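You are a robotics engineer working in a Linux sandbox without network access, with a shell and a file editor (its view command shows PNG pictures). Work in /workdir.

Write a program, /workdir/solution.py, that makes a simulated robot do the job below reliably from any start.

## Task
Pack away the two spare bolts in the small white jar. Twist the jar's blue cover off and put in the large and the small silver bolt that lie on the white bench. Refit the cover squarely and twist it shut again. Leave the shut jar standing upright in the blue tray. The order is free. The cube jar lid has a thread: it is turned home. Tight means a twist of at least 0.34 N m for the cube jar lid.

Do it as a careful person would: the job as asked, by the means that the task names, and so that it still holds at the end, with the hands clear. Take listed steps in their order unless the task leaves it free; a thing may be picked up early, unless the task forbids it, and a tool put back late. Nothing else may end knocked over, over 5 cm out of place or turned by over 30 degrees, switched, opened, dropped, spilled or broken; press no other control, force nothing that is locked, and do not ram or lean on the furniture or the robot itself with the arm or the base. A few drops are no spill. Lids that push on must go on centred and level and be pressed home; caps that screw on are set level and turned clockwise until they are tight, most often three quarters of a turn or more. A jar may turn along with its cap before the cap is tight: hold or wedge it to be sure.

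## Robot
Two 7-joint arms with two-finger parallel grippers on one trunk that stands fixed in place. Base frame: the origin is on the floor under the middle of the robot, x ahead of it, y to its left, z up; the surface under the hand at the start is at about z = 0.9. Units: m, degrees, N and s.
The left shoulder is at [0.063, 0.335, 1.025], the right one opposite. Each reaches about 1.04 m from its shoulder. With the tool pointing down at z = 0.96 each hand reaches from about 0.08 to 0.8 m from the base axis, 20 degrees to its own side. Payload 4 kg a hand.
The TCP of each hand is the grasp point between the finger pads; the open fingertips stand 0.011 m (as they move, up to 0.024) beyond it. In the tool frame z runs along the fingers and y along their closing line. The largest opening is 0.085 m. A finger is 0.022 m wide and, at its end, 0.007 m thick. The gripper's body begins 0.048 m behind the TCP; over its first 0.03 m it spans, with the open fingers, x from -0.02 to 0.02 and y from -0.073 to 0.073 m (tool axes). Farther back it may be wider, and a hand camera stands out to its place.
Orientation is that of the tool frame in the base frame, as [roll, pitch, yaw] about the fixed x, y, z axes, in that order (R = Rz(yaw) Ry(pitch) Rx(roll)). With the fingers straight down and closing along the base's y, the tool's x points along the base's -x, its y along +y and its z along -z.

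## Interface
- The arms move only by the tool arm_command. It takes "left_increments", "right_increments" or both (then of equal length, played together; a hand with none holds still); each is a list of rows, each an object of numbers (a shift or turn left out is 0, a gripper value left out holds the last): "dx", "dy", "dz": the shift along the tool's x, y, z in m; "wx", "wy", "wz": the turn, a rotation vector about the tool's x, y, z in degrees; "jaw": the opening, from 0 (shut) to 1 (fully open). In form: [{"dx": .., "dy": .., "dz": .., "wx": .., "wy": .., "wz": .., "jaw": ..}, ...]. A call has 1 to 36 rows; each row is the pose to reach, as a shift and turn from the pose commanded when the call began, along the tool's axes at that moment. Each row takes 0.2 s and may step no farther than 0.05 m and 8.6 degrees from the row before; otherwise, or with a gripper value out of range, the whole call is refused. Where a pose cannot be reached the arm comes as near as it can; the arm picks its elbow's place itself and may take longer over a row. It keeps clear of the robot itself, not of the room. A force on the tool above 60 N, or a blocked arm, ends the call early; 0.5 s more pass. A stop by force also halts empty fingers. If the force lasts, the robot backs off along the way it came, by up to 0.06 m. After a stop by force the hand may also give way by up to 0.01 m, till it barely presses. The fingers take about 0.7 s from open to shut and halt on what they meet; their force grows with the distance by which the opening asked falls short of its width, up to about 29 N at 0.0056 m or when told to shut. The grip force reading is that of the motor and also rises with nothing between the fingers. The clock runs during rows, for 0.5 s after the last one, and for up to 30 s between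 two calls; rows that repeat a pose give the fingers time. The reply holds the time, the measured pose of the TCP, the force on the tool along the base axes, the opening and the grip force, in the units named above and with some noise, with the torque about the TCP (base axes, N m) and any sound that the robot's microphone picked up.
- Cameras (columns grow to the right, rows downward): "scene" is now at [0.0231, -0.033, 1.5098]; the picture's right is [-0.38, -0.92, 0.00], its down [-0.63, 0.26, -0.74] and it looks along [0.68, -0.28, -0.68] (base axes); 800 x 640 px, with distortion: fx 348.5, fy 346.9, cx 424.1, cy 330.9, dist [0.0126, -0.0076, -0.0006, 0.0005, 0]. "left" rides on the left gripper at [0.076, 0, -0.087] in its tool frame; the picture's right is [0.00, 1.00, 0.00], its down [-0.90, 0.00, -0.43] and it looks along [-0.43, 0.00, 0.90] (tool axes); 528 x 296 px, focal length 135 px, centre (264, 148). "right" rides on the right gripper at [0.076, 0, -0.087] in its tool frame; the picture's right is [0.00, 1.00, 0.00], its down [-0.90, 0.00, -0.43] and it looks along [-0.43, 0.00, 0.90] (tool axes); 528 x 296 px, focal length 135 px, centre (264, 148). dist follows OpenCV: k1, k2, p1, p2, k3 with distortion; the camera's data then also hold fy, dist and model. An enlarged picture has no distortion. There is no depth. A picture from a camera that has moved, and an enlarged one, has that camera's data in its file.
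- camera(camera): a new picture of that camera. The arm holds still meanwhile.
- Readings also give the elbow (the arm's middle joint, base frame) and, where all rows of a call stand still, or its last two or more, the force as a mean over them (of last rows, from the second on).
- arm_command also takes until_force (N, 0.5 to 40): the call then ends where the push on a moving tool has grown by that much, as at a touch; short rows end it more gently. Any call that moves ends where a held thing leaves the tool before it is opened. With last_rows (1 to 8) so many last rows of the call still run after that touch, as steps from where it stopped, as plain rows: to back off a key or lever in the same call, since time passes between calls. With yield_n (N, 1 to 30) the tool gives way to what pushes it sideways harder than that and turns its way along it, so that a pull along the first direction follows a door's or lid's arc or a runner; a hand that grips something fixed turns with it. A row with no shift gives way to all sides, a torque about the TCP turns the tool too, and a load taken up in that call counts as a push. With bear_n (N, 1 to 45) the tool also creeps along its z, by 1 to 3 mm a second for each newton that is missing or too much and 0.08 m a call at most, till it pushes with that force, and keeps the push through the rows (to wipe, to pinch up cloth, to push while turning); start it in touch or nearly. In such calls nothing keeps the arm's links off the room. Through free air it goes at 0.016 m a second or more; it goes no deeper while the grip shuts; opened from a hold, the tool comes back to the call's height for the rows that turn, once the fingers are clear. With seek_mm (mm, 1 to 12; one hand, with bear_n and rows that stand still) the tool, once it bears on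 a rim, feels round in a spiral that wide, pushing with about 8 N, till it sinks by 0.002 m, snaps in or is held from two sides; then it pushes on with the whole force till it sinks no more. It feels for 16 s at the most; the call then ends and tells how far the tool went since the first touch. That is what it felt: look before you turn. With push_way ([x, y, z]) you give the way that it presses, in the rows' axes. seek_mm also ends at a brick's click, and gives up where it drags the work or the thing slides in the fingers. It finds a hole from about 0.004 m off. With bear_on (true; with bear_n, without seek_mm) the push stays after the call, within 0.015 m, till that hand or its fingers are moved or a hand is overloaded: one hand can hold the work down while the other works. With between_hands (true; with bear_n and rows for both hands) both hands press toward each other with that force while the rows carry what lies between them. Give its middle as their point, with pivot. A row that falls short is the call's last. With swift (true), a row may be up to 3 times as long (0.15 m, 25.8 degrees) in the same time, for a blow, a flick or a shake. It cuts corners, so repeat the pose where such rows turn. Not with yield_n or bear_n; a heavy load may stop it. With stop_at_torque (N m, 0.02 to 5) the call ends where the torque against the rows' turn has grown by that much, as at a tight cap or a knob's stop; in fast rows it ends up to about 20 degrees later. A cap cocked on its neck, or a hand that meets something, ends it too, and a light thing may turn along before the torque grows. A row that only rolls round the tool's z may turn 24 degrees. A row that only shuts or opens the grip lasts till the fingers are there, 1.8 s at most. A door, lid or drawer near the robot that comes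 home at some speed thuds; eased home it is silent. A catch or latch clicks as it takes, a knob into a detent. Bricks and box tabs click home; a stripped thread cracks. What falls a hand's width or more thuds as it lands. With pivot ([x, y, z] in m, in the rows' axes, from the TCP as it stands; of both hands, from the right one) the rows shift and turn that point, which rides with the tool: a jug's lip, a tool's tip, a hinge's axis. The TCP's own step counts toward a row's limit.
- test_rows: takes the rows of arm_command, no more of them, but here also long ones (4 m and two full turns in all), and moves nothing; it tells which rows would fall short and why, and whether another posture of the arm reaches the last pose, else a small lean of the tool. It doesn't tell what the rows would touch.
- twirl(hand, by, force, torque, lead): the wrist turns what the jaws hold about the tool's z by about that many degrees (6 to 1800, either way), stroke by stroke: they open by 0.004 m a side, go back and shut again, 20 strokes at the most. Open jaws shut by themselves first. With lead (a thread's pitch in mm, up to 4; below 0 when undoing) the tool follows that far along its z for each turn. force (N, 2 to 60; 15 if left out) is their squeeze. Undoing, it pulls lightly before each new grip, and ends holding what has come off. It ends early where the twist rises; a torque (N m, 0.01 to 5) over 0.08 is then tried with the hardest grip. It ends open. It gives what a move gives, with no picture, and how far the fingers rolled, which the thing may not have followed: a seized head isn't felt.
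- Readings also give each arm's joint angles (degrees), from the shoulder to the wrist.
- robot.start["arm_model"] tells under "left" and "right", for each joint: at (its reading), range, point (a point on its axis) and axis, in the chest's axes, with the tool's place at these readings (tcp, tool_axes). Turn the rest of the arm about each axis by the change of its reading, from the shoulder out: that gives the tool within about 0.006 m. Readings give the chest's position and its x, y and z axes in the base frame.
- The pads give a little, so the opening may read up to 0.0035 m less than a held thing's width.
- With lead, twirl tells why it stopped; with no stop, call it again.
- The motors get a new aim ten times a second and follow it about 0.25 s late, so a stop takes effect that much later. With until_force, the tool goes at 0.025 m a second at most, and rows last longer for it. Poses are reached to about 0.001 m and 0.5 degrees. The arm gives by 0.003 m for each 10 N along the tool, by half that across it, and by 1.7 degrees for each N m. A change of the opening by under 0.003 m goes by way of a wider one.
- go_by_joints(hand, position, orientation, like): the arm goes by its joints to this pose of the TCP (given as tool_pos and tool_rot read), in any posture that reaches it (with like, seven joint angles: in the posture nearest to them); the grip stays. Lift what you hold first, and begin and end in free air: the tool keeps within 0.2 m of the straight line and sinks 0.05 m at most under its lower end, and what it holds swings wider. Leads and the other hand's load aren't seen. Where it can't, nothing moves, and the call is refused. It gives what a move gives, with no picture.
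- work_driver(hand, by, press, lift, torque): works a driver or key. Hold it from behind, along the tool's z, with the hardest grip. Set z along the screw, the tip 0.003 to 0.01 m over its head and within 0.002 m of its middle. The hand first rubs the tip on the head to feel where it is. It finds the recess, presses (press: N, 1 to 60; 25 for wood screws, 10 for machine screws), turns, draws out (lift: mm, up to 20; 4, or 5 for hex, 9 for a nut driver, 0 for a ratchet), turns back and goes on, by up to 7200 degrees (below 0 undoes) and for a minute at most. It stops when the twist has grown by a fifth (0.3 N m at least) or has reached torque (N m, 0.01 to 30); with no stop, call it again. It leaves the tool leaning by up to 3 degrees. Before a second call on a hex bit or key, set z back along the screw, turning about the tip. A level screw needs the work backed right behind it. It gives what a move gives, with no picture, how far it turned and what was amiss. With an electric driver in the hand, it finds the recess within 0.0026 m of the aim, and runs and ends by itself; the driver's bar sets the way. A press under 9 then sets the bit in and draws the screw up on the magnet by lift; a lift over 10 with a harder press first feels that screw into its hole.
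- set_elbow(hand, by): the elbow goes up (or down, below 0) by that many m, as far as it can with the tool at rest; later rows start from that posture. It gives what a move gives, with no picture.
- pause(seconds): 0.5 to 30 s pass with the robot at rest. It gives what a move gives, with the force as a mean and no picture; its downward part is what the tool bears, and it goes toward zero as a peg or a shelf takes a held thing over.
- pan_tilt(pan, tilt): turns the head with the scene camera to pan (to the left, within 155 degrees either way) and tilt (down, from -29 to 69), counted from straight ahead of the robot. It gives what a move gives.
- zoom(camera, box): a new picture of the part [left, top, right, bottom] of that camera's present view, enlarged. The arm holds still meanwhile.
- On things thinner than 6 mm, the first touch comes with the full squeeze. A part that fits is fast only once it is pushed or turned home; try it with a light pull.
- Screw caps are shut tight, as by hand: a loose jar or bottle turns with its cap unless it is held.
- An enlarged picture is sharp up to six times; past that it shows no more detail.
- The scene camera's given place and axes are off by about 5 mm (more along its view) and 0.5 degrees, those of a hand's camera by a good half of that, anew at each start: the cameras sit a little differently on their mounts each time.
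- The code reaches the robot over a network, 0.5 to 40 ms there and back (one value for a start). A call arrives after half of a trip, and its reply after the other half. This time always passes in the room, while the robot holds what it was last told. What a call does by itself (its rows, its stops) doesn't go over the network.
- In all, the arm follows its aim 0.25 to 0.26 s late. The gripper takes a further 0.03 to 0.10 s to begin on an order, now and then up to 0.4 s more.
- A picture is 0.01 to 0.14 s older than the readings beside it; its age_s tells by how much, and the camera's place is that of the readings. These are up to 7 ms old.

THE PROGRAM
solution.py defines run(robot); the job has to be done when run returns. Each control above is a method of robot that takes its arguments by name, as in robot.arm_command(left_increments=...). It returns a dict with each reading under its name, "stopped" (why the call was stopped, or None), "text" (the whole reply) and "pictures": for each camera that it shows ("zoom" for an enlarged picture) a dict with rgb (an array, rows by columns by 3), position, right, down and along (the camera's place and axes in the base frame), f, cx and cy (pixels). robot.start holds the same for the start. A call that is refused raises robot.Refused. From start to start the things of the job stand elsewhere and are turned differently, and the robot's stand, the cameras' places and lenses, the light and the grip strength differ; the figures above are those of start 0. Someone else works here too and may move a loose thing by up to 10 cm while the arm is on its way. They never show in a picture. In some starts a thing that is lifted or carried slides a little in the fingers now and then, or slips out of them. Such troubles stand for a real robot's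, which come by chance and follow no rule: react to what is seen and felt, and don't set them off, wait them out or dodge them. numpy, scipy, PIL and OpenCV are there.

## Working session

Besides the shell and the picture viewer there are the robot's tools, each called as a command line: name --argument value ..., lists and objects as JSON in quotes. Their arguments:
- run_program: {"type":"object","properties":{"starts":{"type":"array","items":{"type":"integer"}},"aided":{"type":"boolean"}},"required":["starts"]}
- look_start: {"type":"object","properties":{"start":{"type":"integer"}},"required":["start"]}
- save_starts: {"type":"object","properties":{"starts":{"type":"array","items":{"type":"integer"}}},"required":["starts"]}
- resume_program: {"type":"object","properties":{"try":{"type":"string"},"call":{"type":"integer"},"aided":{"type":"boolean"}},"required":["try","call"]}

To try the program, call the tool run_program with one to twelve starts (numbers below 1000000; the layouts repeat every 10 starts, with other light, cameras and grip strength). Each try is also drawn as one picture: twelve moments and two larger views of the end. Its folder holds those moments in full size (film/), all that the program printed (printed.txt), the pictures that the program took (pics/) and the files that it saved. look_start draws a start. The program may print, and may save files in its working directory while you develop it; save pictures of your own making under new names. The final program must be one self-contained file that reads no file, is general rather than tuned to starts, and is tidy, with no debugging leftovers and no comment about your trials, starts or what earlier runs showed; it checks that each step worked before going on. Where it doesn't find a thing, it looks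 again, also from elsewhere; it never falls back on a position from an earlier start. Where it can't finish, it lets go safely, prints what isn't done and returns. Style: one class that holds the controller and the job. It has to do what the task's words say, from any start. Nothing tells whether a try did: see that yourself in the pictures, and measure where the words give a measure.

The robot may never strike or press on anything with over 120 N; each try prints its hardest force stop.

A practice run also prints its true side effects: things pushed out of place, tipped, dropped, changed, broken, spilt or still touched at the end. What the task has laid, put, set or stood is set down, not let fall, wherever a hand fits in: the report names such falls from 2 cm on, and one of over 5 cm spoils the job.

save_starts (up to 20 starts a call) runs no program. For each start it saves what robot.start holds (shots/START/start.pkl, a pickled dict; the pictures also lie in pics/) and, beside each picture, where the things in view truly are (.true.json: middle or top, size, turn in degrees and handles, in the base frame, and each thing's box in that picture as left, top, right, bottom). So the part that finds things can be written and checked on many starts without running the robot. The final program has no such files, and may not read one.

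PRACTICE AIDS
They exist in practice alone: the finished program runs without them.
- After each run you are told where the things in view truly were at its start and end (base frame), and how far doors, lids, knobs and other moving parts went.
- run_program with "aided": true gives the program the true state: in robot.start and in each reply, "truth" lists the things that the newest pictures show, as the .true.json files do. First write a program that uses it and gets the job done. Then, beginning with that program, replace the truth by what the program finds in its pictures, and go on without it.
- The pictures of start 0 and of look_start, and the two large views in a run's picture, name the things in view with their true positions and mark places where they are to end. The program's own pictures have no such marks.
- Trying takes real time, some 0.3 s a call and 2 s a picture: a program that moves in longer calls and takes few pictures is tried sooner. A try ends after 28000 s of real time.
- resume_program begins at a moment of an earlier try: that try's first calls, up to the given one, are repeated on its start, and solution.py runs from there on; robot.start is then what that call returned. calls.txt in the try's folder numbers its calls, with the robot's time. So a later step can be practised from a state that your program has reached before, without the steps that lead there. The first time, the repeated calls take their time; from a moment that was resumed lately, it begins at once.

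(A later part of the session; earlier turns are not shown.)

run_program --starts '[160,161,162,163,164,165,166,167,168,169,172,174]' --aided true

```text
start 160: the program ran to its end; ended at 529 s after 263 calls; force stops 0; side effects: blue tray was pushed out of place; picture: runs/023_start160/film.png
truly, at the start (base frame, m): cube jar middle [0.47, 0.1, 0.938], turned -90.0 degrees; large bolt middle [0.536, 0.107, 0.907], turned 171.0 degrees; small bolt middle [0.397, -0.138, 0.905], turned -37.0 degrees; blue tray top [0.515, -0.309, 0.902], turned -18.0 degrees; cube jar lid middle [0.47, 0.1, 0.971], turned -90.0 degrees; blue tray middle [0.515, -0.309, 0.916], turned -18.0 degrees; fibreboard offcut middle [0.653, 0.114, 0.903], turned -125.0 degrees; red cube middle [0.7, -0.125, 0.915], turned -89.0 degrees; green cube middle [0.7, -0.172, 0.915], turned -100.0 degrees; yellow cube middle [0.7, -0.078, 0.915], turned -102.0 degrees; usb stick middle [0.676, 0.015, 0.904], turned -70.0 degrees
truly, at the end (base frame, m): cube jar middle [0.547, -0.143, 0.94], turned -92.0 degrees; large bolt middle [0.556, -0.146, 0.913], turned -102.0 degrees; blue tray top [0.549, -0.144, 0.902], turned 12.0 degrees; marker pen middle [0.65, 0.39, 0.909], turned -78.0 degrees; belt conveyor middle [0.735, -0.702, 0.941], turned -92.0 degrees
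SCRAMBLED tray [ 0.077 -0.246] bolts [array([-0.12 ,  0.222]), array([ 0.016, -0.164])]
Done: both bolts are in the jar, its lid is tight and it stands in the blue tray.
calls 263 pics 55

start 161: the program ran to its end; ended at 505 s after 245 calls; force stops 0; side effects: none; picture: runs/023_start161/film.png
truly, at the start (base frame, m): cube jar middle [0.52, 0.05, 0.938], turned -90.0 degrees; large bolt middle [0.408, 0.275, 0.907], turned 26.0 degrees; small bolt middle [0.381, 0.07, 0.905], turned -40.0 degrees; blue tray top [0.615, -0.194, 0.902], turned 60.0 degrees; cube jar lid middle [0.52, 0.05, 0.971], turned -90.0 degrees; blue tray middle [0.615, -0.194, 0.916], turned 60.0 degrees
truly, at the end (base frame, m): cube jar middle [0.615, -0.194, 0.94], turned -91.0 degrees; large bolt middle [0.618, -0.205, 0.911], turned -39.0 degrees; blue tray top [0.615, -0.194, 0.902], turned 60.0 degrees
SCRAMBLED tray [ 0.096 -0.241] bolts [array([-0.111, -0.175]), array([-0.086, -0.211])]
Done: both bolts are in the jar, its lid is tight and it stands in the blue tray.
calls 245 pics 53

start 162: the program ran to its end; ended at 584 s after 283 calls; force stops 0; side effects: blue tray was pushed out of place; picture: runs/023_start162/film.png
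truly, at the start (base frame, m): cube jar middle [0.57, 0.1, 0.938], turned -90.0 degrees; large bolt middle [0.675, 0.259, 0.907], turned -98.0 degrees; small bolt middle [0.439, 0.016, 0.905], turned 166.0 degrees; blue tray top [0.638, -0.332, 0.902], turned 25.0 degrees; cube jar lid middle [0.57, 0.1, 0.971], turned -90.0 degrees; blue tray middle [0.638, -0.332, 0.916], turned 25.0 degrees
truly, at the end (base frame, m): cube jar middle [0.647, -0.19, 0.94], turned -91.0 degrees; blue tray top [0.647, -0.191, 0.902], turned 61.0 degrees
SCRAMBLED tray [ 0.08  -0.292] bolts [array([-0.06,  0.05]), array([ 0.019, -0.206])]
Done: both bolts are in the jar, its lid is tight and it stands in the blue tray.
calls 283 pics 56

start 163: the program ran to its end; ended at 488 s after 245 calls; force stops 0; side effects: none; picture: runs/023_start163/film.png
truly, at the start (base frame, m): cube jar middle [0.47, 0.05, 0.938], turned -90.0 degrees; large bolt middle [0.46, 0.27, 0.907], turned -168.0 degrees; small bolt middle [0.46, -0.064, 0.905], turned -111.0 degrees; blue tray top [0.369, -0.321, 0.902], turned -5.0 degrees; cube jar lid middle [0.47, 0.05, 0.971], turned -90.0 degrees; blue tray middle [0.369, -0.321, 0.916], turned -5.0 degrees; fibreboard offcut middle [0.653, 0.063, 0.903], turned -125.0 degrees; usb stick middle [0.676, -0.035, 0.904], turned -70.0 degrees; yellow cube middle [0.7, -0.128, 0.915], turned -102.0 degrees; red cube middle [0.7, -0.175, 0.915], turned -89.0 degrees; green cube middle [0.7, -0.222, 0.915], turned -100.0 degrees
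truly, at the end (base frame, m): cube jar middle [0.369, -0.321, 0.94], turned -93.0 degrees; blue tray top [0.369, -0.321, 0.902], turned -5.0 degrees; cube jar lid middle [0.369, -0.321, 0.974], turned -73.0 degrees; blue tray middle [0.369, -0.321, 0.916], turned -5.0 degrees; belt conveyor middle [0.735, -0.752, 0.941], turned -92.0 degrees; marker pen middle [0.65, 0.34, 0.909], turned -78.0 degrees
SCRAMBLED tray [-0.099 -0.368] bolts [array([0.078, 0.037]), array([0.074, 0.259])]
Done: both bolts are in the jar, its lid is tight and it stands in the blue tray.
calls 245 pics 53

start 164: the program ran to its end; ended at 535 s after 260 calls; force stops 0; side effects: blue tray was pushed out of place; picture: runs/023_start164/film.png
truly, at the start (base frame, m): cube jar middle [0.57, 0.05, 0.938], turned -90.0 degrees; large bolt middle [0.671, 0.213, 0.907], turned 68.0 degrees; small bolt middle [0.642, -0.15, 0.905], turned -65.0 degrees; blue tray top [0.539, -0.1, 0.902], turned -77.0 degrees; blue tray middle [0.539, -0.1, 0.916], turned -77.0 degrees; cube jar lid middle [0.57, 0.05, 0.971], turned -90.0 degrees
truly, at the end (base frame, m): cube jar middle [0.459, -0.155, 0.94], turned -92.0 degrees; large bolt middle [0.466, -0.138, 0.921], turned 75.0 degrees; blue tray top [0.459, -0.155, 0.902], turned -71.0 degrees
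SCRAMBLED tray [-0.109 -0.205] bolts [array([-0.096, -0.117]), array([-0.015, -0.186])]
Done: both bolts are in the jar, its lid is tight and it stands in the blue tray.
calls 260 pics 54

start 165: the program ran to its end; ended at 499 s after 253 calls; force stops 0; side effects: blue tray was pushed out of place; picture: runs/023_start165/film.png
truly, at the start (base frame, m): cube jar middle [0.47, 0.05, 0.938], turned -90.0 degrees; large bolt middle [0.349, -0.007, 0.907], turned -8.0 degrees; small bolt middle [0.508, -0.04, 0.905], turned 133.0 degrees; blue tray top [0.509, -0.191, 0.902], turned -89.0 degrees; cube jar lid middle [0.47, 0.05, 0.971], turned -90.0 degrees; blue tray middle [0.509, -0.191, 0.916], turned -89.0 degrees; fibreboard offcut middle [0.653, 0.063, 0.903], turned -125.0 degrees; usb stick middle [0.676, -0.035, 0.904], turned -70.0 degrees; yellow cube middle [0.7, -0.128, 0.915], turned -102.0 degrees; red cube middle [0.7, -0.175, 0.915], turned -89.0 degrees; green cube middle [0.7, -0.222, 0.915], turned -100.0 degrees; marker pen middle [0.65, 0.34, 0.909], turned -78.0 degrees
truly, at the end (base frame, m): cube jar middle [0.425, -0.155, 0.94], turned -92.0 degrees; blue tray top [0.425, -0.154, 0.902], turned -120.0 degrees; belt conveyor middle [0.735, -0.752, 0.941], turned -92.0 degrees; marker pen middle [0.65, 0.34, 0.909], turned -78.0 degrees
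SCRAMBLED tray [-0.045 -0.207] bolts [array([ 0.05 , -0.171]), array([ 0.09 , -0.214])]
Done: both bolts are in the jar, its lid is tight and it stands in the blue tray.
calls 253 pics 54

start 166: the program ran to its end; ended at 603 s after 282 calls; force stops 0; side effects: blue tray was pushed out of place; picture: runs/023_start166/film.png
truly, at the start (base frame, m): cube jar middle [0.57, 0.05, 0.938], turned -90.0 degrees; large bolt middle [0.435, 0.315, 0.907], turned -64.0 degrees; small bolt middle [0.54, -0.169, 0.905], turned -14.0 degrees; blue tray top [0.497, -0.306, 0.902], turned 25.0 degrees; cube jar lid middle [0.57, 0.05, 0.971], turned -90.0 degrees; blue tray middle [0.497, -0.306, 0.916], turned 25.0 degrees
truly, at the end (base frame, m): cube jar middle [0.65, -0.38, 0.94], turned -91.0 degrees; blue tray top [0.649, -0.381, 0.902], turned -7.0 degrees; cube jar lid middle [0.65, -0.38, 0.974], turned -144.0 degrees
SCRAMBLED tray [ 0.079 -0.432] bolts [array([-0.07 ,  0.054]), array([-0.008,  0.079])]
Done: both bolts are in the jar, its lid is tight and it stands in the blue tray.
calls 282 pics 56

start 167: the program ran to its end; ended at 538 s after 264 calls; force stops 0; side effects: none; picture: runs/023_start167/film.png
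truly, at the start (base frame, m): cube jar middle [0.52, 0.0, 0.938], turned -90.0 degrees; large bolt middle [0.411, 0.113, 0.907], turned -129.0 degrees; small bolt middle [0.62, 0.024, 0.905], turned -43.0 degrees; blue tray top [0.599, -0.177, 0.902], turned -31.0 degrees; cube jar lid middle [0.52, 0.0, 0.971], turned -90.0 degrees; blue tray middle [0.599, -0.177, 0.916], turned -31.0 degrees
truly, at the end (base frame, m): cube jar middle [0.6, -0.178, 0.94], turned -92.0 degrees; blue tray top [0.599, -0.177, 0.902], turned -31.0 degrees
SCRAMBLED tray [ 0.081 -0.175] bolts [array([ 0.015, -0.068]), array([-0.025, -0.111])]
Done: both bolts are in the jar, its lid is tight and it stands in the blue tray.
calls 264 pics 56

start 168: the program ran to its end; ended at 485 s after 242 calls; force stops 0; side effects: none; picture: runs/023_start168/film.png
truly, at the start (base frame, m): cube jar middle [0.47, 0.05, 0.938], turned -90.0 degrees; large bolt middle [0.507, 0.155, 0.907], turned 11.0 degrees; small bolt middle [0.458, 0.123, 0.905], turned 169.0 degrees; blue tray top [0.429, -0.48, 0.902], turned -9.0 degrees; cube jar lid middle [0.47, 0.05, 0.971], turned -90.0 degrees; marker pen middle [0.65, 0.34, 0.909], turned -78.0 degrees; fibreboard offcut middle [0.653, 0.063, 0.903], turned -125.0 degrees; hex key middle [0.72, 0.23, 0.902], turned -110.0 degrees; usb stick middle [0.676, -0.035, 0.904], turned -70.0 degrees; yellow cube middle [0.7, -0.128, 0.915], turned -102.0 degrees
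truly, at the end (base frame, m): cube jar middle [0.43, -0.481, 0.94], turned -92.0 degrees; large bolt middle [0.43, -0.477, 0.913], turned 73.0 degrees; blue tray top [0.429, -0.48, 0.902], turned -9.0 degrees; cube jar lid middle [0.43, -0.481, 0.974], turned -88.0 degrees; blue tray middle [0.429, -0.48, 0.916], turned -9.0 degrees; belt conveyor middle [0.735, -0.752, 0.941], turned -92.0 degrees; marker pen middle [0.65, 0.34, 0.909], turned -78.0 degrees
SCRAMBLED tray [-0.044 -0.528] bolts [array([ 0.061, -0.079]), array([ 0.076, -0.217])]
Done: both bolts are in the jar, its lid is tight and it stands in the blue tray.
calls 242 pics 53

start 169: the program ran to its end; ended at 522 s after 262 calls; force stops 0; side effects: blue tray was pushed out of place; picture: runs/023_start169/film.png
truly, at the start (base frame, m): cube jar middle [0.52, 0.1, 0.938], turned -90.0 degrees; large bolt middle [0.411, 0.247, 0.907], turned 1.0 degrees; small bolt middle [0.408, -0.054, 0.905], turned 50.0 degrees; blue tray top [0.605, -0.171, 0.902], turned 37.0 degrees; cube jar lid middle [0.52, 0.1, 0.971], turned -90.0 degrees; blue tray middle [0.605, -0.171, 0.916], turned 37.0 degrees
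truly, at the end (base frame, m): cube jar middle [0.527, -0.177, 0.94], turned -93.0 degrees; blue tray top [0.526, -0.177, 0.902], turned 22.0 degrees
SCRAMBLED tray [ 0.008 -0.278] bolts [array([0.027, 0.246]), array([ 0.001, -0.194])]
Done: both bolts are in the jar, its lid is tight and it stands in the blue tray.
calls 262 pics 54

start 172: the program ran to its end; ended at 541 s after 264 calls; force stops 0; side effects: none; picture: runs/023_start172/film.png
truly, at the start (base frame, m): cube jar middle [0.57, 0.1, 0.938], turned -90.0 degrees; large bolt middle [0.675, 0.259, 0.907], turned -98.0 degrees; small bolt middle [0.439, 0.016, 0.905], turned 166.0 degrees; blue tray top [0.638, -0.332, 0.902], turned 25.0 degrees; cube jar lid middle [0.57, 0.1, 0.971], turned -90.0 degrees; blue tray middle [0.638, -0.332, 0.916], turned 25.0 degrees
truly, at the end (base frame, m): cube jar middle [0.637, -0.331, 0.94], turned -91.0 degrees; large bolt middle [0.636, -0.331, 0.913], turned -29.0 degrees; blue tray top [0.638, -0.332, 0.902], turned 25.0 degrees; cube jar lid middle [0.637, -0.331, 0.974], turned -142.0 degrees
truly, parts that move: top pedestal drawer slides from 0 (shut) to 455 (open) mm: 0 at the start, 0 to 0 on the way, 0 at the end
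SCRAMBLED tray [ 0.063 -0.422] bolts [array([-0.061,  0.273]), array([-0.027,  0.128])]
Done: both bolts are in the jar, its lid is tight and it stands in the blue tray.
calls 264 pics 55

start 174: the program ran to its end; ended at 518 s after 258 calls; force stops 0; side effects: blue tray was pushed out of place; picture: runs/023_start174/film.png
truly, at the start (base frame, m): cube jar middle [0.57, 0.05, 0.938], turned -90.0 degrees; small bolt middle [0.642, -0.15, 0.905], turned -65.0 degrees; blue tray top [0.539, -0.1, 0.902], turned -77.0 degrees; blue tray middle [0.539, -0.1, 0.916], turned -77.0 degrees; cube jar lid middle [0.57, 0.05, 0.971], turned -90.0 degrees
truly, at the end (base frame, m): cube jar middle [0.463, -0.25, 0.94], turned -92.0 degrees; blue tray top [0.461, -0.25, 0.902], turned -86.0 degrees; cube jar lid middle [0.463, -0.25, 0.974], turned -86.0 degrees
SCRAMBLED tray [-0.109 -0.301] bolts [array([-0.086, -0.165]), array([-0.008, -0.157])]
Done: both bolts are in the jar, its lid is tight and it stands in the blue tray.
calls 258 pics 54
```

```bash
cd /workdir; wc -l dev/core.py; sed -n 1,380p dev/core.py
```

```text
1079 dev/core.py
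"""Pack two bolts into a screw-top jar and stand the shut jar in the blue tray.

The head camera surveys the bench; the hand cameras measure each thing just before it is
touched. The left hand holds the jar from the side while the right hand turns the lid.
A step whose check fails raises RuntimeError: the hands then let go, the bench is surveyed
again and the job goes on from what is seen. Lengths are in m and angles in degrees.
An azimuth of the tool is the direction from its TCP toward its camera, seen from above.
"""
from collections import Counter

import cv2
import numpy as np
from scipy.optimize import least_squares
from scipy.spatial import cKDTree
from scipy.spatial.transform import Rotation

HANDS = ('left', 'right')
SHOULDER = {'left': np.array([0.063, 0.335, 1.025]), 'right': np.array([0.063, -0.335, 1.025])}
PARK = {'left': np.array([0.36, 0.55, 1.17]), 'right': np.array([0.36, -0.62, 1.17])}
HOLDING = (-40, 60, -47, 112, -52, 46, 142)     # joint angles of the arm that holds the jar
FACING = (0, 38, 0, 110, -90, 88, 100)          # joint angles of either arm as it faces the other
CAMERA_OUT = 0.076          # from the TCP to the hand camera, across the tool
WRIST_BACK = 0.31           # from the TCP to the wrist, along the tool
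WRIST_REACH = 0.72
EASY_REACH = 0.64           # level distance from a shoulder at which the tool can stay upright
FULL_JAW = 0.085

BENCH = 0.9
JAR_RADIUS, MOUTH_RADIUS, JAR_TOP = 0.030, 0.0285, BENCH + 0.075
LID_RADIUS, LID_HEIGHT, LID_SHUT = 0.0345, 0.014, BENCH + 0.078
LID_LAID = BENCH + LID_HEIGHT
THREAD_TURN, THREAD_PITCH = 270, 0.004
LID_SEATED = LID_SHUT + THREAD_PITCH * THREAD_TURN / 360
TRAY_HALF, TRAY_HEIGHT, TRAY_FLOOR = 0.046, 0.032, 0.002
BOLT_AXIS = BENCH + 0.0055
# length, head length, head radius over the corners, shank radius
BOLT_SIZES = ((0.0303, 0.0053, 0.0075, 0.0041), (0.024, 0.004, 0.0057, 0.0031))
BOLT_MATCH = 0.32

CLEAR = BENCH + 0.125       # TCP height at which the fingers pass over everything
OVER_TRAY = 0.046           # lift that takes the jar over the tray's wall
LID_GRIP = 0.0045           # TCP above the top of a lid that is held by its rim
SNUG_TORQUE, TIGHT_TORQUE = 0.3, 0.7
WIDTHS = {'lid': (0.063, 0.073), 'jar': (0.054, 0.064), 'bolt': (0.003, 0.018)}


class JarPacker:
    """The controller and the job."""

    def __init__(self, robot):
        self.robot = robot
        self.now = dict(robot.start)
        self.aim = {hand: self.pose(hand) for hand in HANDS}
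        self.mount = {}
        for hand in HANDS:
            point, axes = self.pose(hand)
            camera = robot.start['pictures'][hand]
            self.mount[hand] = dict(camera, position=axes.T @ (camera['position'] - point),
                                    **{k: axes.T @ camera[k] for k in ('right', 'down', 'along')})
        self.camera_error = {}      # of the head in the base frame, of a hand in its tool frame
        self.parked = set()
        self.load = {}              # per hand: (kind of thing, where it can be put back)
        self.clamping = False
        self.scene = self.picture = self.clutter = None
        self.jar = self.lid = self.tray = None      # lid is None while it is on the jar
        self.bolts = []
        self.not_bolts = []
        self.packed = self.vain_searches = 0
        self.metal = 0.0            # area of the jar's floor that bolts cover
        self.closure = 'as found'   # then 'loose', then 'tight'
        self.in_tray = False

    # ------------------------------------------------------------------ geometry

    @staticmethod
    def heading(azimuth):
        return np.array([np.cos(np.radians(azimuth)), np.sin(np.radians(azimuth))])

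    @staticmethod
    def wrap(angle, period=360):
        return (angle + period / 2) % period - period / 2

    @staticmethod
    def distance(a, b):
        return np.linalg.norm(np.asarray(a)[..., :2] - np.asarray(b)[..., :2], axis=-1)

    @staticmethod
    def circle(radius, z=0.0, count=48):
        angle = np.arange(count) * 2 * np.pi / count
        return np.c_[radius * np.cos(angle), radius * np.sin(angle), np.full(count, z)]

    @staticmethod
    def bearing(hand, point):
        """Azimuth of a point as seen from a shoulder."""
        x, y = np.asarray(point)[:2] - SHOULDER[hand][:2]
        return np.degrees(np.arctan2(y, x))

    def nearer_hand(self, *points):
        return min(HANDS, key=lambda hand: self.distance(points, SHOULDER[hand]).max())

    def tool_axes(self, azimuth, pitch=90):
        """Tool frame that points `pitch` below level."""
        out, up = np.r_[self.heading(azimuth), 0], np.array([0, 0, 1.0])
        sin, cos = np.sin(np.radians(pitch)), np.cos(np.radians(pitch))
        x, z = out * sin + up * cos, out * cos - up * sin
        return np.c_[x, np.cross(z, x), z]

    def downward(self, hand, point, azimuth):
        """Tool frame that points down, leaning outward only as far as the reach demands."""
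        hinge = np.r_[self.heading(self.bearing(hand, point) - 90), 0]
        for lean in range(0, 41, 2):
            axes = Rotation.from_rotvec(hinge * lean, degrees=True).as_matrix() @ self.tool_axes(azimuth)
            if np.linalg.norm(point - WRIST_BACK * axes[:, 2] - SHOULDER[hand]) <= WRIST_REACH:
                return axes
        raise RuntimeError('a thing lies out of reach')

    # ------------------------------------------------------------------ arms

    def call(self, name, **arguments):
        reply = getattr(self.robot, name)(**arguments)
        self.now.update(reply)
        return reply

    def pose(self, hand):
        turn = Rotation.from_euler('xyz', self.now[hand + '_tool_rot'], degrees=True)
        return np.array(self.now[hand + '_tool_pos'], float), turn.as_matrix()

    def azimuth(self, hand):
        x, y, _ = self.aim[hand][1][:, 0]
        return np.degrees(np.arctan2(y, x))

    def holds(self, hand, kind):
        low, high = WIDTHS[kind]
        return low < self.now[hand + '_grip_width'] < high

    def play(self, hand, point, axes, shares, **guard):
        """Go the given shares of the straight way to a pose; tell whether the call was stopped."""
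        start, frame = self.aim[hand]
        way = np.r_[frame.T @ (point - start), Rotation.from_matrix(frame.T @ axes).as_rotvec(degrees=True)]
        rows = [dict(zip(('dx', 'dy', 'dz', 'wx', 'wy', 'wz'), (way * share).tolist())) for share in shares]
        stopped = self.call('arm_command', **{hand + '_increments': rows}, **guard).get('stopped')
        self.aim[hand] = (point, axes)
        reached, turned = self.pose(hand)
        if stopped or 'bear_n' in guard or np.linalg.norm(reached - point) > 0.004:
            give = turned.T @ self.now[hand + '_contact_force'] * (0.00015, 0.00015, 0.0003)
            twist = Rotation.from_rotvec(-1.7 * np.array(self.now[hand + '_torque']), degrees=True)
            self.aim[hand] = (reached - turned @ give, twist.as_matrix() @ turned)
        if hand in self.load and not self.holds(hand, self.load[hand][0]):
            raise RuntimeError(f'the {self.load.pop(hand)[0]} slipped out of the fingers')
        if stopped and not guard:
            raise RuntimeError(f'the {hand} arm was stopped: {stopped}')
        return bool(stopped)

    def move(self, hand, point, axes=None, step=0.035, turn=8.0, **guard):
        """Straight move with a soft start and end."""
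        start, frame = self.aim[hand]
        point, axes = np.array(point, float), frame if axes is None else axes
        angle = np.degrees(Rotation.from_matrix(frame.T @ axes).magnitude())
        count = int(max(np.linalg.norm(point - start) / step, angle / turn))
        speeds = np.r_[0.4, np.ones(min(count, 32)), 0.5, 0.15]
        return self.play(hand, point, axes, np.cumsum(speeds) / speeds.sum(), **guard)

    def rise(self, hand, z, **guard):
        return self.move(hand, np.r_[self.aim[hand][0][:2], z], step=0.02, **guard)

    def lower(self, hand, z, beyond=0.0, axes=None):
        """Feel straight down to height z, and `beyond` it; return the height of a touch or None."""
        start, frame = self.aim[hand]
        depth = start[2] - z + beyond
        if depth < 0.0005:
            return None
        slow = min(depth, beyond + 0.006)
        quick = np.linspace(0, depth - slow, min(int((depth - slow) / 0.005) + 2, 22))
        steps = np.r_[quick[1:], np.linspace(depth - slow, depth, min(int(slow / 0.0015) + 2, 14))[1:]]
        target = np.r_[start[:2], z - beyond]
        if self.play(hand, target, frame if axes is None else axes, steps / depth, until_force=3.0):
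            return self.pose(hand)[0][2]
        return None

    def swing(self, hand, point, axes, like):
        """Move by the joints, which also puts the elbow back in a good place."""
        angles = Rotation.from_matrix(axes).as_euler('xyz', degrees=True)
        goal = dict(hand=hand, position=point.tolist(), orientation=angles.tolist(), like=[float(a) for a in like])
        self.parked.discard(hand)
        for share in (0.35, 0.6, None):
            try:
                reply = self.call('go_by_joints', **goal)
                break
            except self.robot.Refused:
                if share is None:
                    raise
                self.move(hand, self.aim[hand][0] + share * (point - self.aim[hand][0]))
        self.aim[hand] = self.pose(hand)
        if reply.get('stopped'):
            raise RuntimeError(f'the {hand} arm was stopped: {reply["stopped"]}')

    def swing_upright(self, hand, point, azimuth):
        side = 1 if hand == 'right' else -1
        bearing = self.bearing(hand, point)
        like = (side * bearing, 15, 0, 75, 0, 90, side * self.wrap(azimuth - bearing))
        self.swing(hand, point, self.tool_axes(azimuth), like)

    def aloft(self, hand, point):
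        """A place high over a point, near enough to the shoulder for any turn of the wrist."""
        reach = np.clip(self.distance(point, SHOULDER[hand]), 0.33, 0.58)
        return np.r_[SHOULDER[hand][:2] + reach * self.heading(self.bearing(hand, point)), BENCH + 0.21]

    def hover(self, hand, xy, azimuth, z=CLEAR):
        """Bring the tool over a place through free air, with the other arm out of the way."""
        point = np.r_[xy[:2], z]
        if hand in self.parked:
            self.park(HANDS[hand == 'left'])
            self.swing_upright(hand, self.aloft(hand, point), azimuth)
        here = self.aim[hand][0]
        if here[2] < min(z, CLEAR) - 0.002:
            self.rise(hand, min(z, CLEAR))
        before = self.wrap(self.azimuth(hand) - self.bearing(hand, here))
        after = self.wrap(azimuth - self.bearing(hand, point))
        if abs(after - before) > 120:
            half = (self.aim[hand][0] + point) / 2
            self.move(hand, half, self.downward(hand, half, self.bearing(hand, half) + (before + after) / 2))
        self.move(hand, point, self.downward(hand, point, azimuth))

    def park(self, hand):
        """Take an empty hand up and out of the head camera's view."""
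        if hand in self.parked:
            return
        if self.aim[hand][0][2] < CLEAR - 0.002:
            self.rise(hand, CLEAR)
        high = self.aloft(hand, self.aim[hand][0])
        if self.aim[hand][0][2] < high[2] - 0.01:
            self.move(hand, high)
        azimuth = self.bearing(hand, PARK[hand]) + (60 if hand == 'right' else -60)
        self.swing_upright(hand, PARK[hand], azimuth)
        self.parked.add(hand)

    def jaws(self, hand, opening):
        self.load.pop(hand, None)
        self.call('arm_command', **{hand + '_increments': [{'jaw': min(opening / FULL_JAW, 1.0)}]})

    def grip(self, hand, kind):
        self.jaws(hand, 0.0)
        if not self.holds(hand, kind):
            raise RuntimeError(f'the fingers missed the {kind}')

    def take(self, hand, kind):
        """Grip a thing that is to be carried; every move then checks that it is still held."""
        self.grip(hand, kind)
        self.load[hand] = (kind, self.aim[hand])

    def let_go(self):
        """Put back what is carried, open the hands and park them."""
        for hand, (_, (point, axes)) in list(self.load.items()):
            try:
                self.rise(hand, max(self.aim[hand][0][2], CLEAR))
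                self.move(hand, np.r_[point[:2], self.aim[hand][0][2]], axes)
                self.lower(hand, point[2], beyond=0.004)
            except RuntimeError as trouble:
                print('While putting a thing back:', trouble)
        for hand in reversed(HANDS):
            width = self.now[hand + '_grip_width']
            if hand == 'left' and self.clamping:
                self.unclamp()
            elif hand not in self.parked:
                self.jaws(hand, width + 0.012)
                self.rise(hand, max(self.aim[hand][0][2], CLEAR))
        for hand in HANDS:
            self.park(hand)

    # ------------------------------------------------------------------ pictures

    @staticmethod
    def project(picture, points):
        ray = points - picture['position']
        depth = np.maximum(ray @ picture['along'], 1e-3)
        u, v = ray @ picture['right'] / depth, ray @ picture['down'] / depth
        if 'dist' in picture:
            k1, k2, p1, p2, k3 = picture['dist']
            r = np.minimum(u * u + v * v, 3)
            gain = 1 + r * (k1 + r * (k2 + r * k3))
            u, v = (u * gain + 2 * p1 * u * v + p2 * (r + 2 * u * u),
                    v * gain + 2 * p2 * u * v + p1 * (r + 2 * v * v))
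        return np.stack([picture['cx'] + picture['f'] * u,
                         picture['cy'] + picture.get('fy', picture['f']) * v], -1)

    @staticmethod
    def sighted(picture, point, z):
        """Where the line of sight through a point meets the level z."""
        eye = picture['position']
        return eye + (point - eye) * (z - eye[2]) / min(point[2] - eye[2], -1e-3)

    @staticmethod
    def balanced(picture):
        """The picture scaled so that the white bench is a neutral 200."""
        pixels = picture['rgb'][::4, ::4].reshape(-1, 3)
        pale = pixels.min(1)
        white = np.median(pixels[pale >= np.percentile(pale, 65)], 0)
        return dict(picture, rgb=picture['rgb'] * (200 / np.maximum(white, 1)).astype('f4'))

    def look(self, camera, point, radius):
        """Enlarged picture of a level disc."""
        view, error = self.scene, self.camera_error.get(camera, np.zeros(3))
        if camera in HANDS:
            tcp, axes = self.pose(camera)
            mount = self.mount[camera]
            error = axes @ error
            view = dict(mount, position=tcp + axes @ mount['position'] + error,
                        **{k: axes @ mount[k] for k in ('right', 'down', 'along')})
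        size = np.array(view['rgb'].shape[1::-1])
        rim = np.clip(self.project(view, self.circle(radius) + point), 0, size)
        half = size / 2 * np.clip((np.ptp(rim, axis=0) / size).max(), 1 / 6, 0.95)
        middle = np.clip((rim.min(0) + rim.max(0)) / 2, half, size - half)
        box = [int(edge) for edge in np.r_[middle - half, middle + half]]
        picture = self.balanced(self.call('zoom', camera=camera, box=box)['pictures']['zoom'])
        self.picture = dict(picture, position=picture['position'] + error)
        return self.picture

    def plan_view(self, picture, point, half, cell):
        """The picture laid on the level plane through a point: colours, seen cells, their places."""
        steps = np.arange(-int(half / cell), int(half / cell) + 1) * cell
        places = np.stack(np.meshgrid(point[0] + steps, point[1] + steps), -1)
        pixels = self.project(picture, np.dstack([places, np.full(places.shape[:2], point[2])])).astype('f4')
        seen = ((pixels > 1) & (pixels < np.array(picture['rgb'].shape[1::-1]) - 2)).all(-1)
        rgb = cv2.remap(picture['rgb'], pixels, None, cv2.INTER_LINEAR, borderMode=cv2.BORDER_REPLICATE)
        return rgb, seen, places

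    @staticmethod
    def slope(image, blur):
        """Gradient as complex numbers."""
        image = cv2.GaussianBlur(image, (0, 0), blur)
        return (cv2.Sobel(image, -1, 1, 0) + 1j * cv2.Sobel(image, -1, 0, 1)) / 8

    @staticmethod
    def blue(rgb):
        """Mask of blue things, with its border half way up the change of colour."""
        r, g, b = cv2.split(cv2.GaussianBlur(rgb, (0, 0), 0.7))
        tint = b - r
        sure = ((tint > 0.15 * (b + r) + 12) & (b > 1.12 * g)).astype('u1')
        near = np.ones((7, 7), 'u1')
        over_half = 2 * tint > cv2.dilate(tint, near) + cv2.erode(tint, near)
        return cv2.erode(sure, near[:5, :5]) | (cv2.dilate(sure, near[:3, :3]) & over_half)

    def fit_outline(self, picture, mask, border, model, guess):
        """Fit a convex model's outline to a mask's border.

        The pose is x, y, z and, if the guess has one, the yaw in radians. Returns the share of
        the outline that lies on the border, and the pose.
        """
        def outline(pose):
            turn = Rotation.from_rotvec([0, 0, sum(pose[3:])]).as_matrix()
            pixels = self.project(picture, model @ turn.T + pose[:3])
            return pixels[cv2.convexHull(pixels.astype('f4'), returnPoints=False)[:, 0]]

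        def outside(pose, pixels):
            corners = outline(pose)
            sides = np.roll(corners, -1, 0) - corners
            normals = sides[:, ::-1] * (1, -1) / np.maximum(np.linalg.norm(sides, axis=1), 1e-9)[:, None]
            return (pixels @ normals.T - (corners * normals).sum(1)).max(1) + 0.5

        pose = np.array(guess, float)
        mm = 0.001 * picture['f'] / ((pose[:3] - picture['position']) @ picture['along'])
        for gate in np.maximum(np.array([14, 6, 2.5]) * mm, 2.5):
            near = border[np.abs(outside(pose, border)) < gate]
            if len(near) < 20:
                return 0.0, pose
            pose = least_squares(outside, pose, args=(near[::1 + len(near) // 200],), loss='cauchy',
                                 f_scale=gate / 4, x_scale=[0.001, 0.001, 0.003, 0.03][:len(pose)],
                                 max_nfev=15).x
        corners = np.clip(np.round(outline(pose)), -2000, 2000).astype('i4')
        area = cv2.fillConvexPoly(np.zeros_like(mask), corners, 1) > 0
        line = np.argwhere(cv2.polylines(np.zeros_like(mask), [corners], True, 1))[:, ::-1]
        if not len(line) or mask[area].mean() < 0.6:
            return 0.0, pose
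        matched = cKDTree(border).query(line)[0] < max(1.6, 1.2 * mm)
        return matched.sum() / max(len(line), 0.85 * cv2.arcLength(corners, True)), pose

    def find_blue(self, picture, kind, top, guess=None):
        """Best fit of the lid or the tray whose top is near the given level: (score, pose)."""
        if kind == 'lid':
            radius, yaws = LID_RADIUS, [[]]
```

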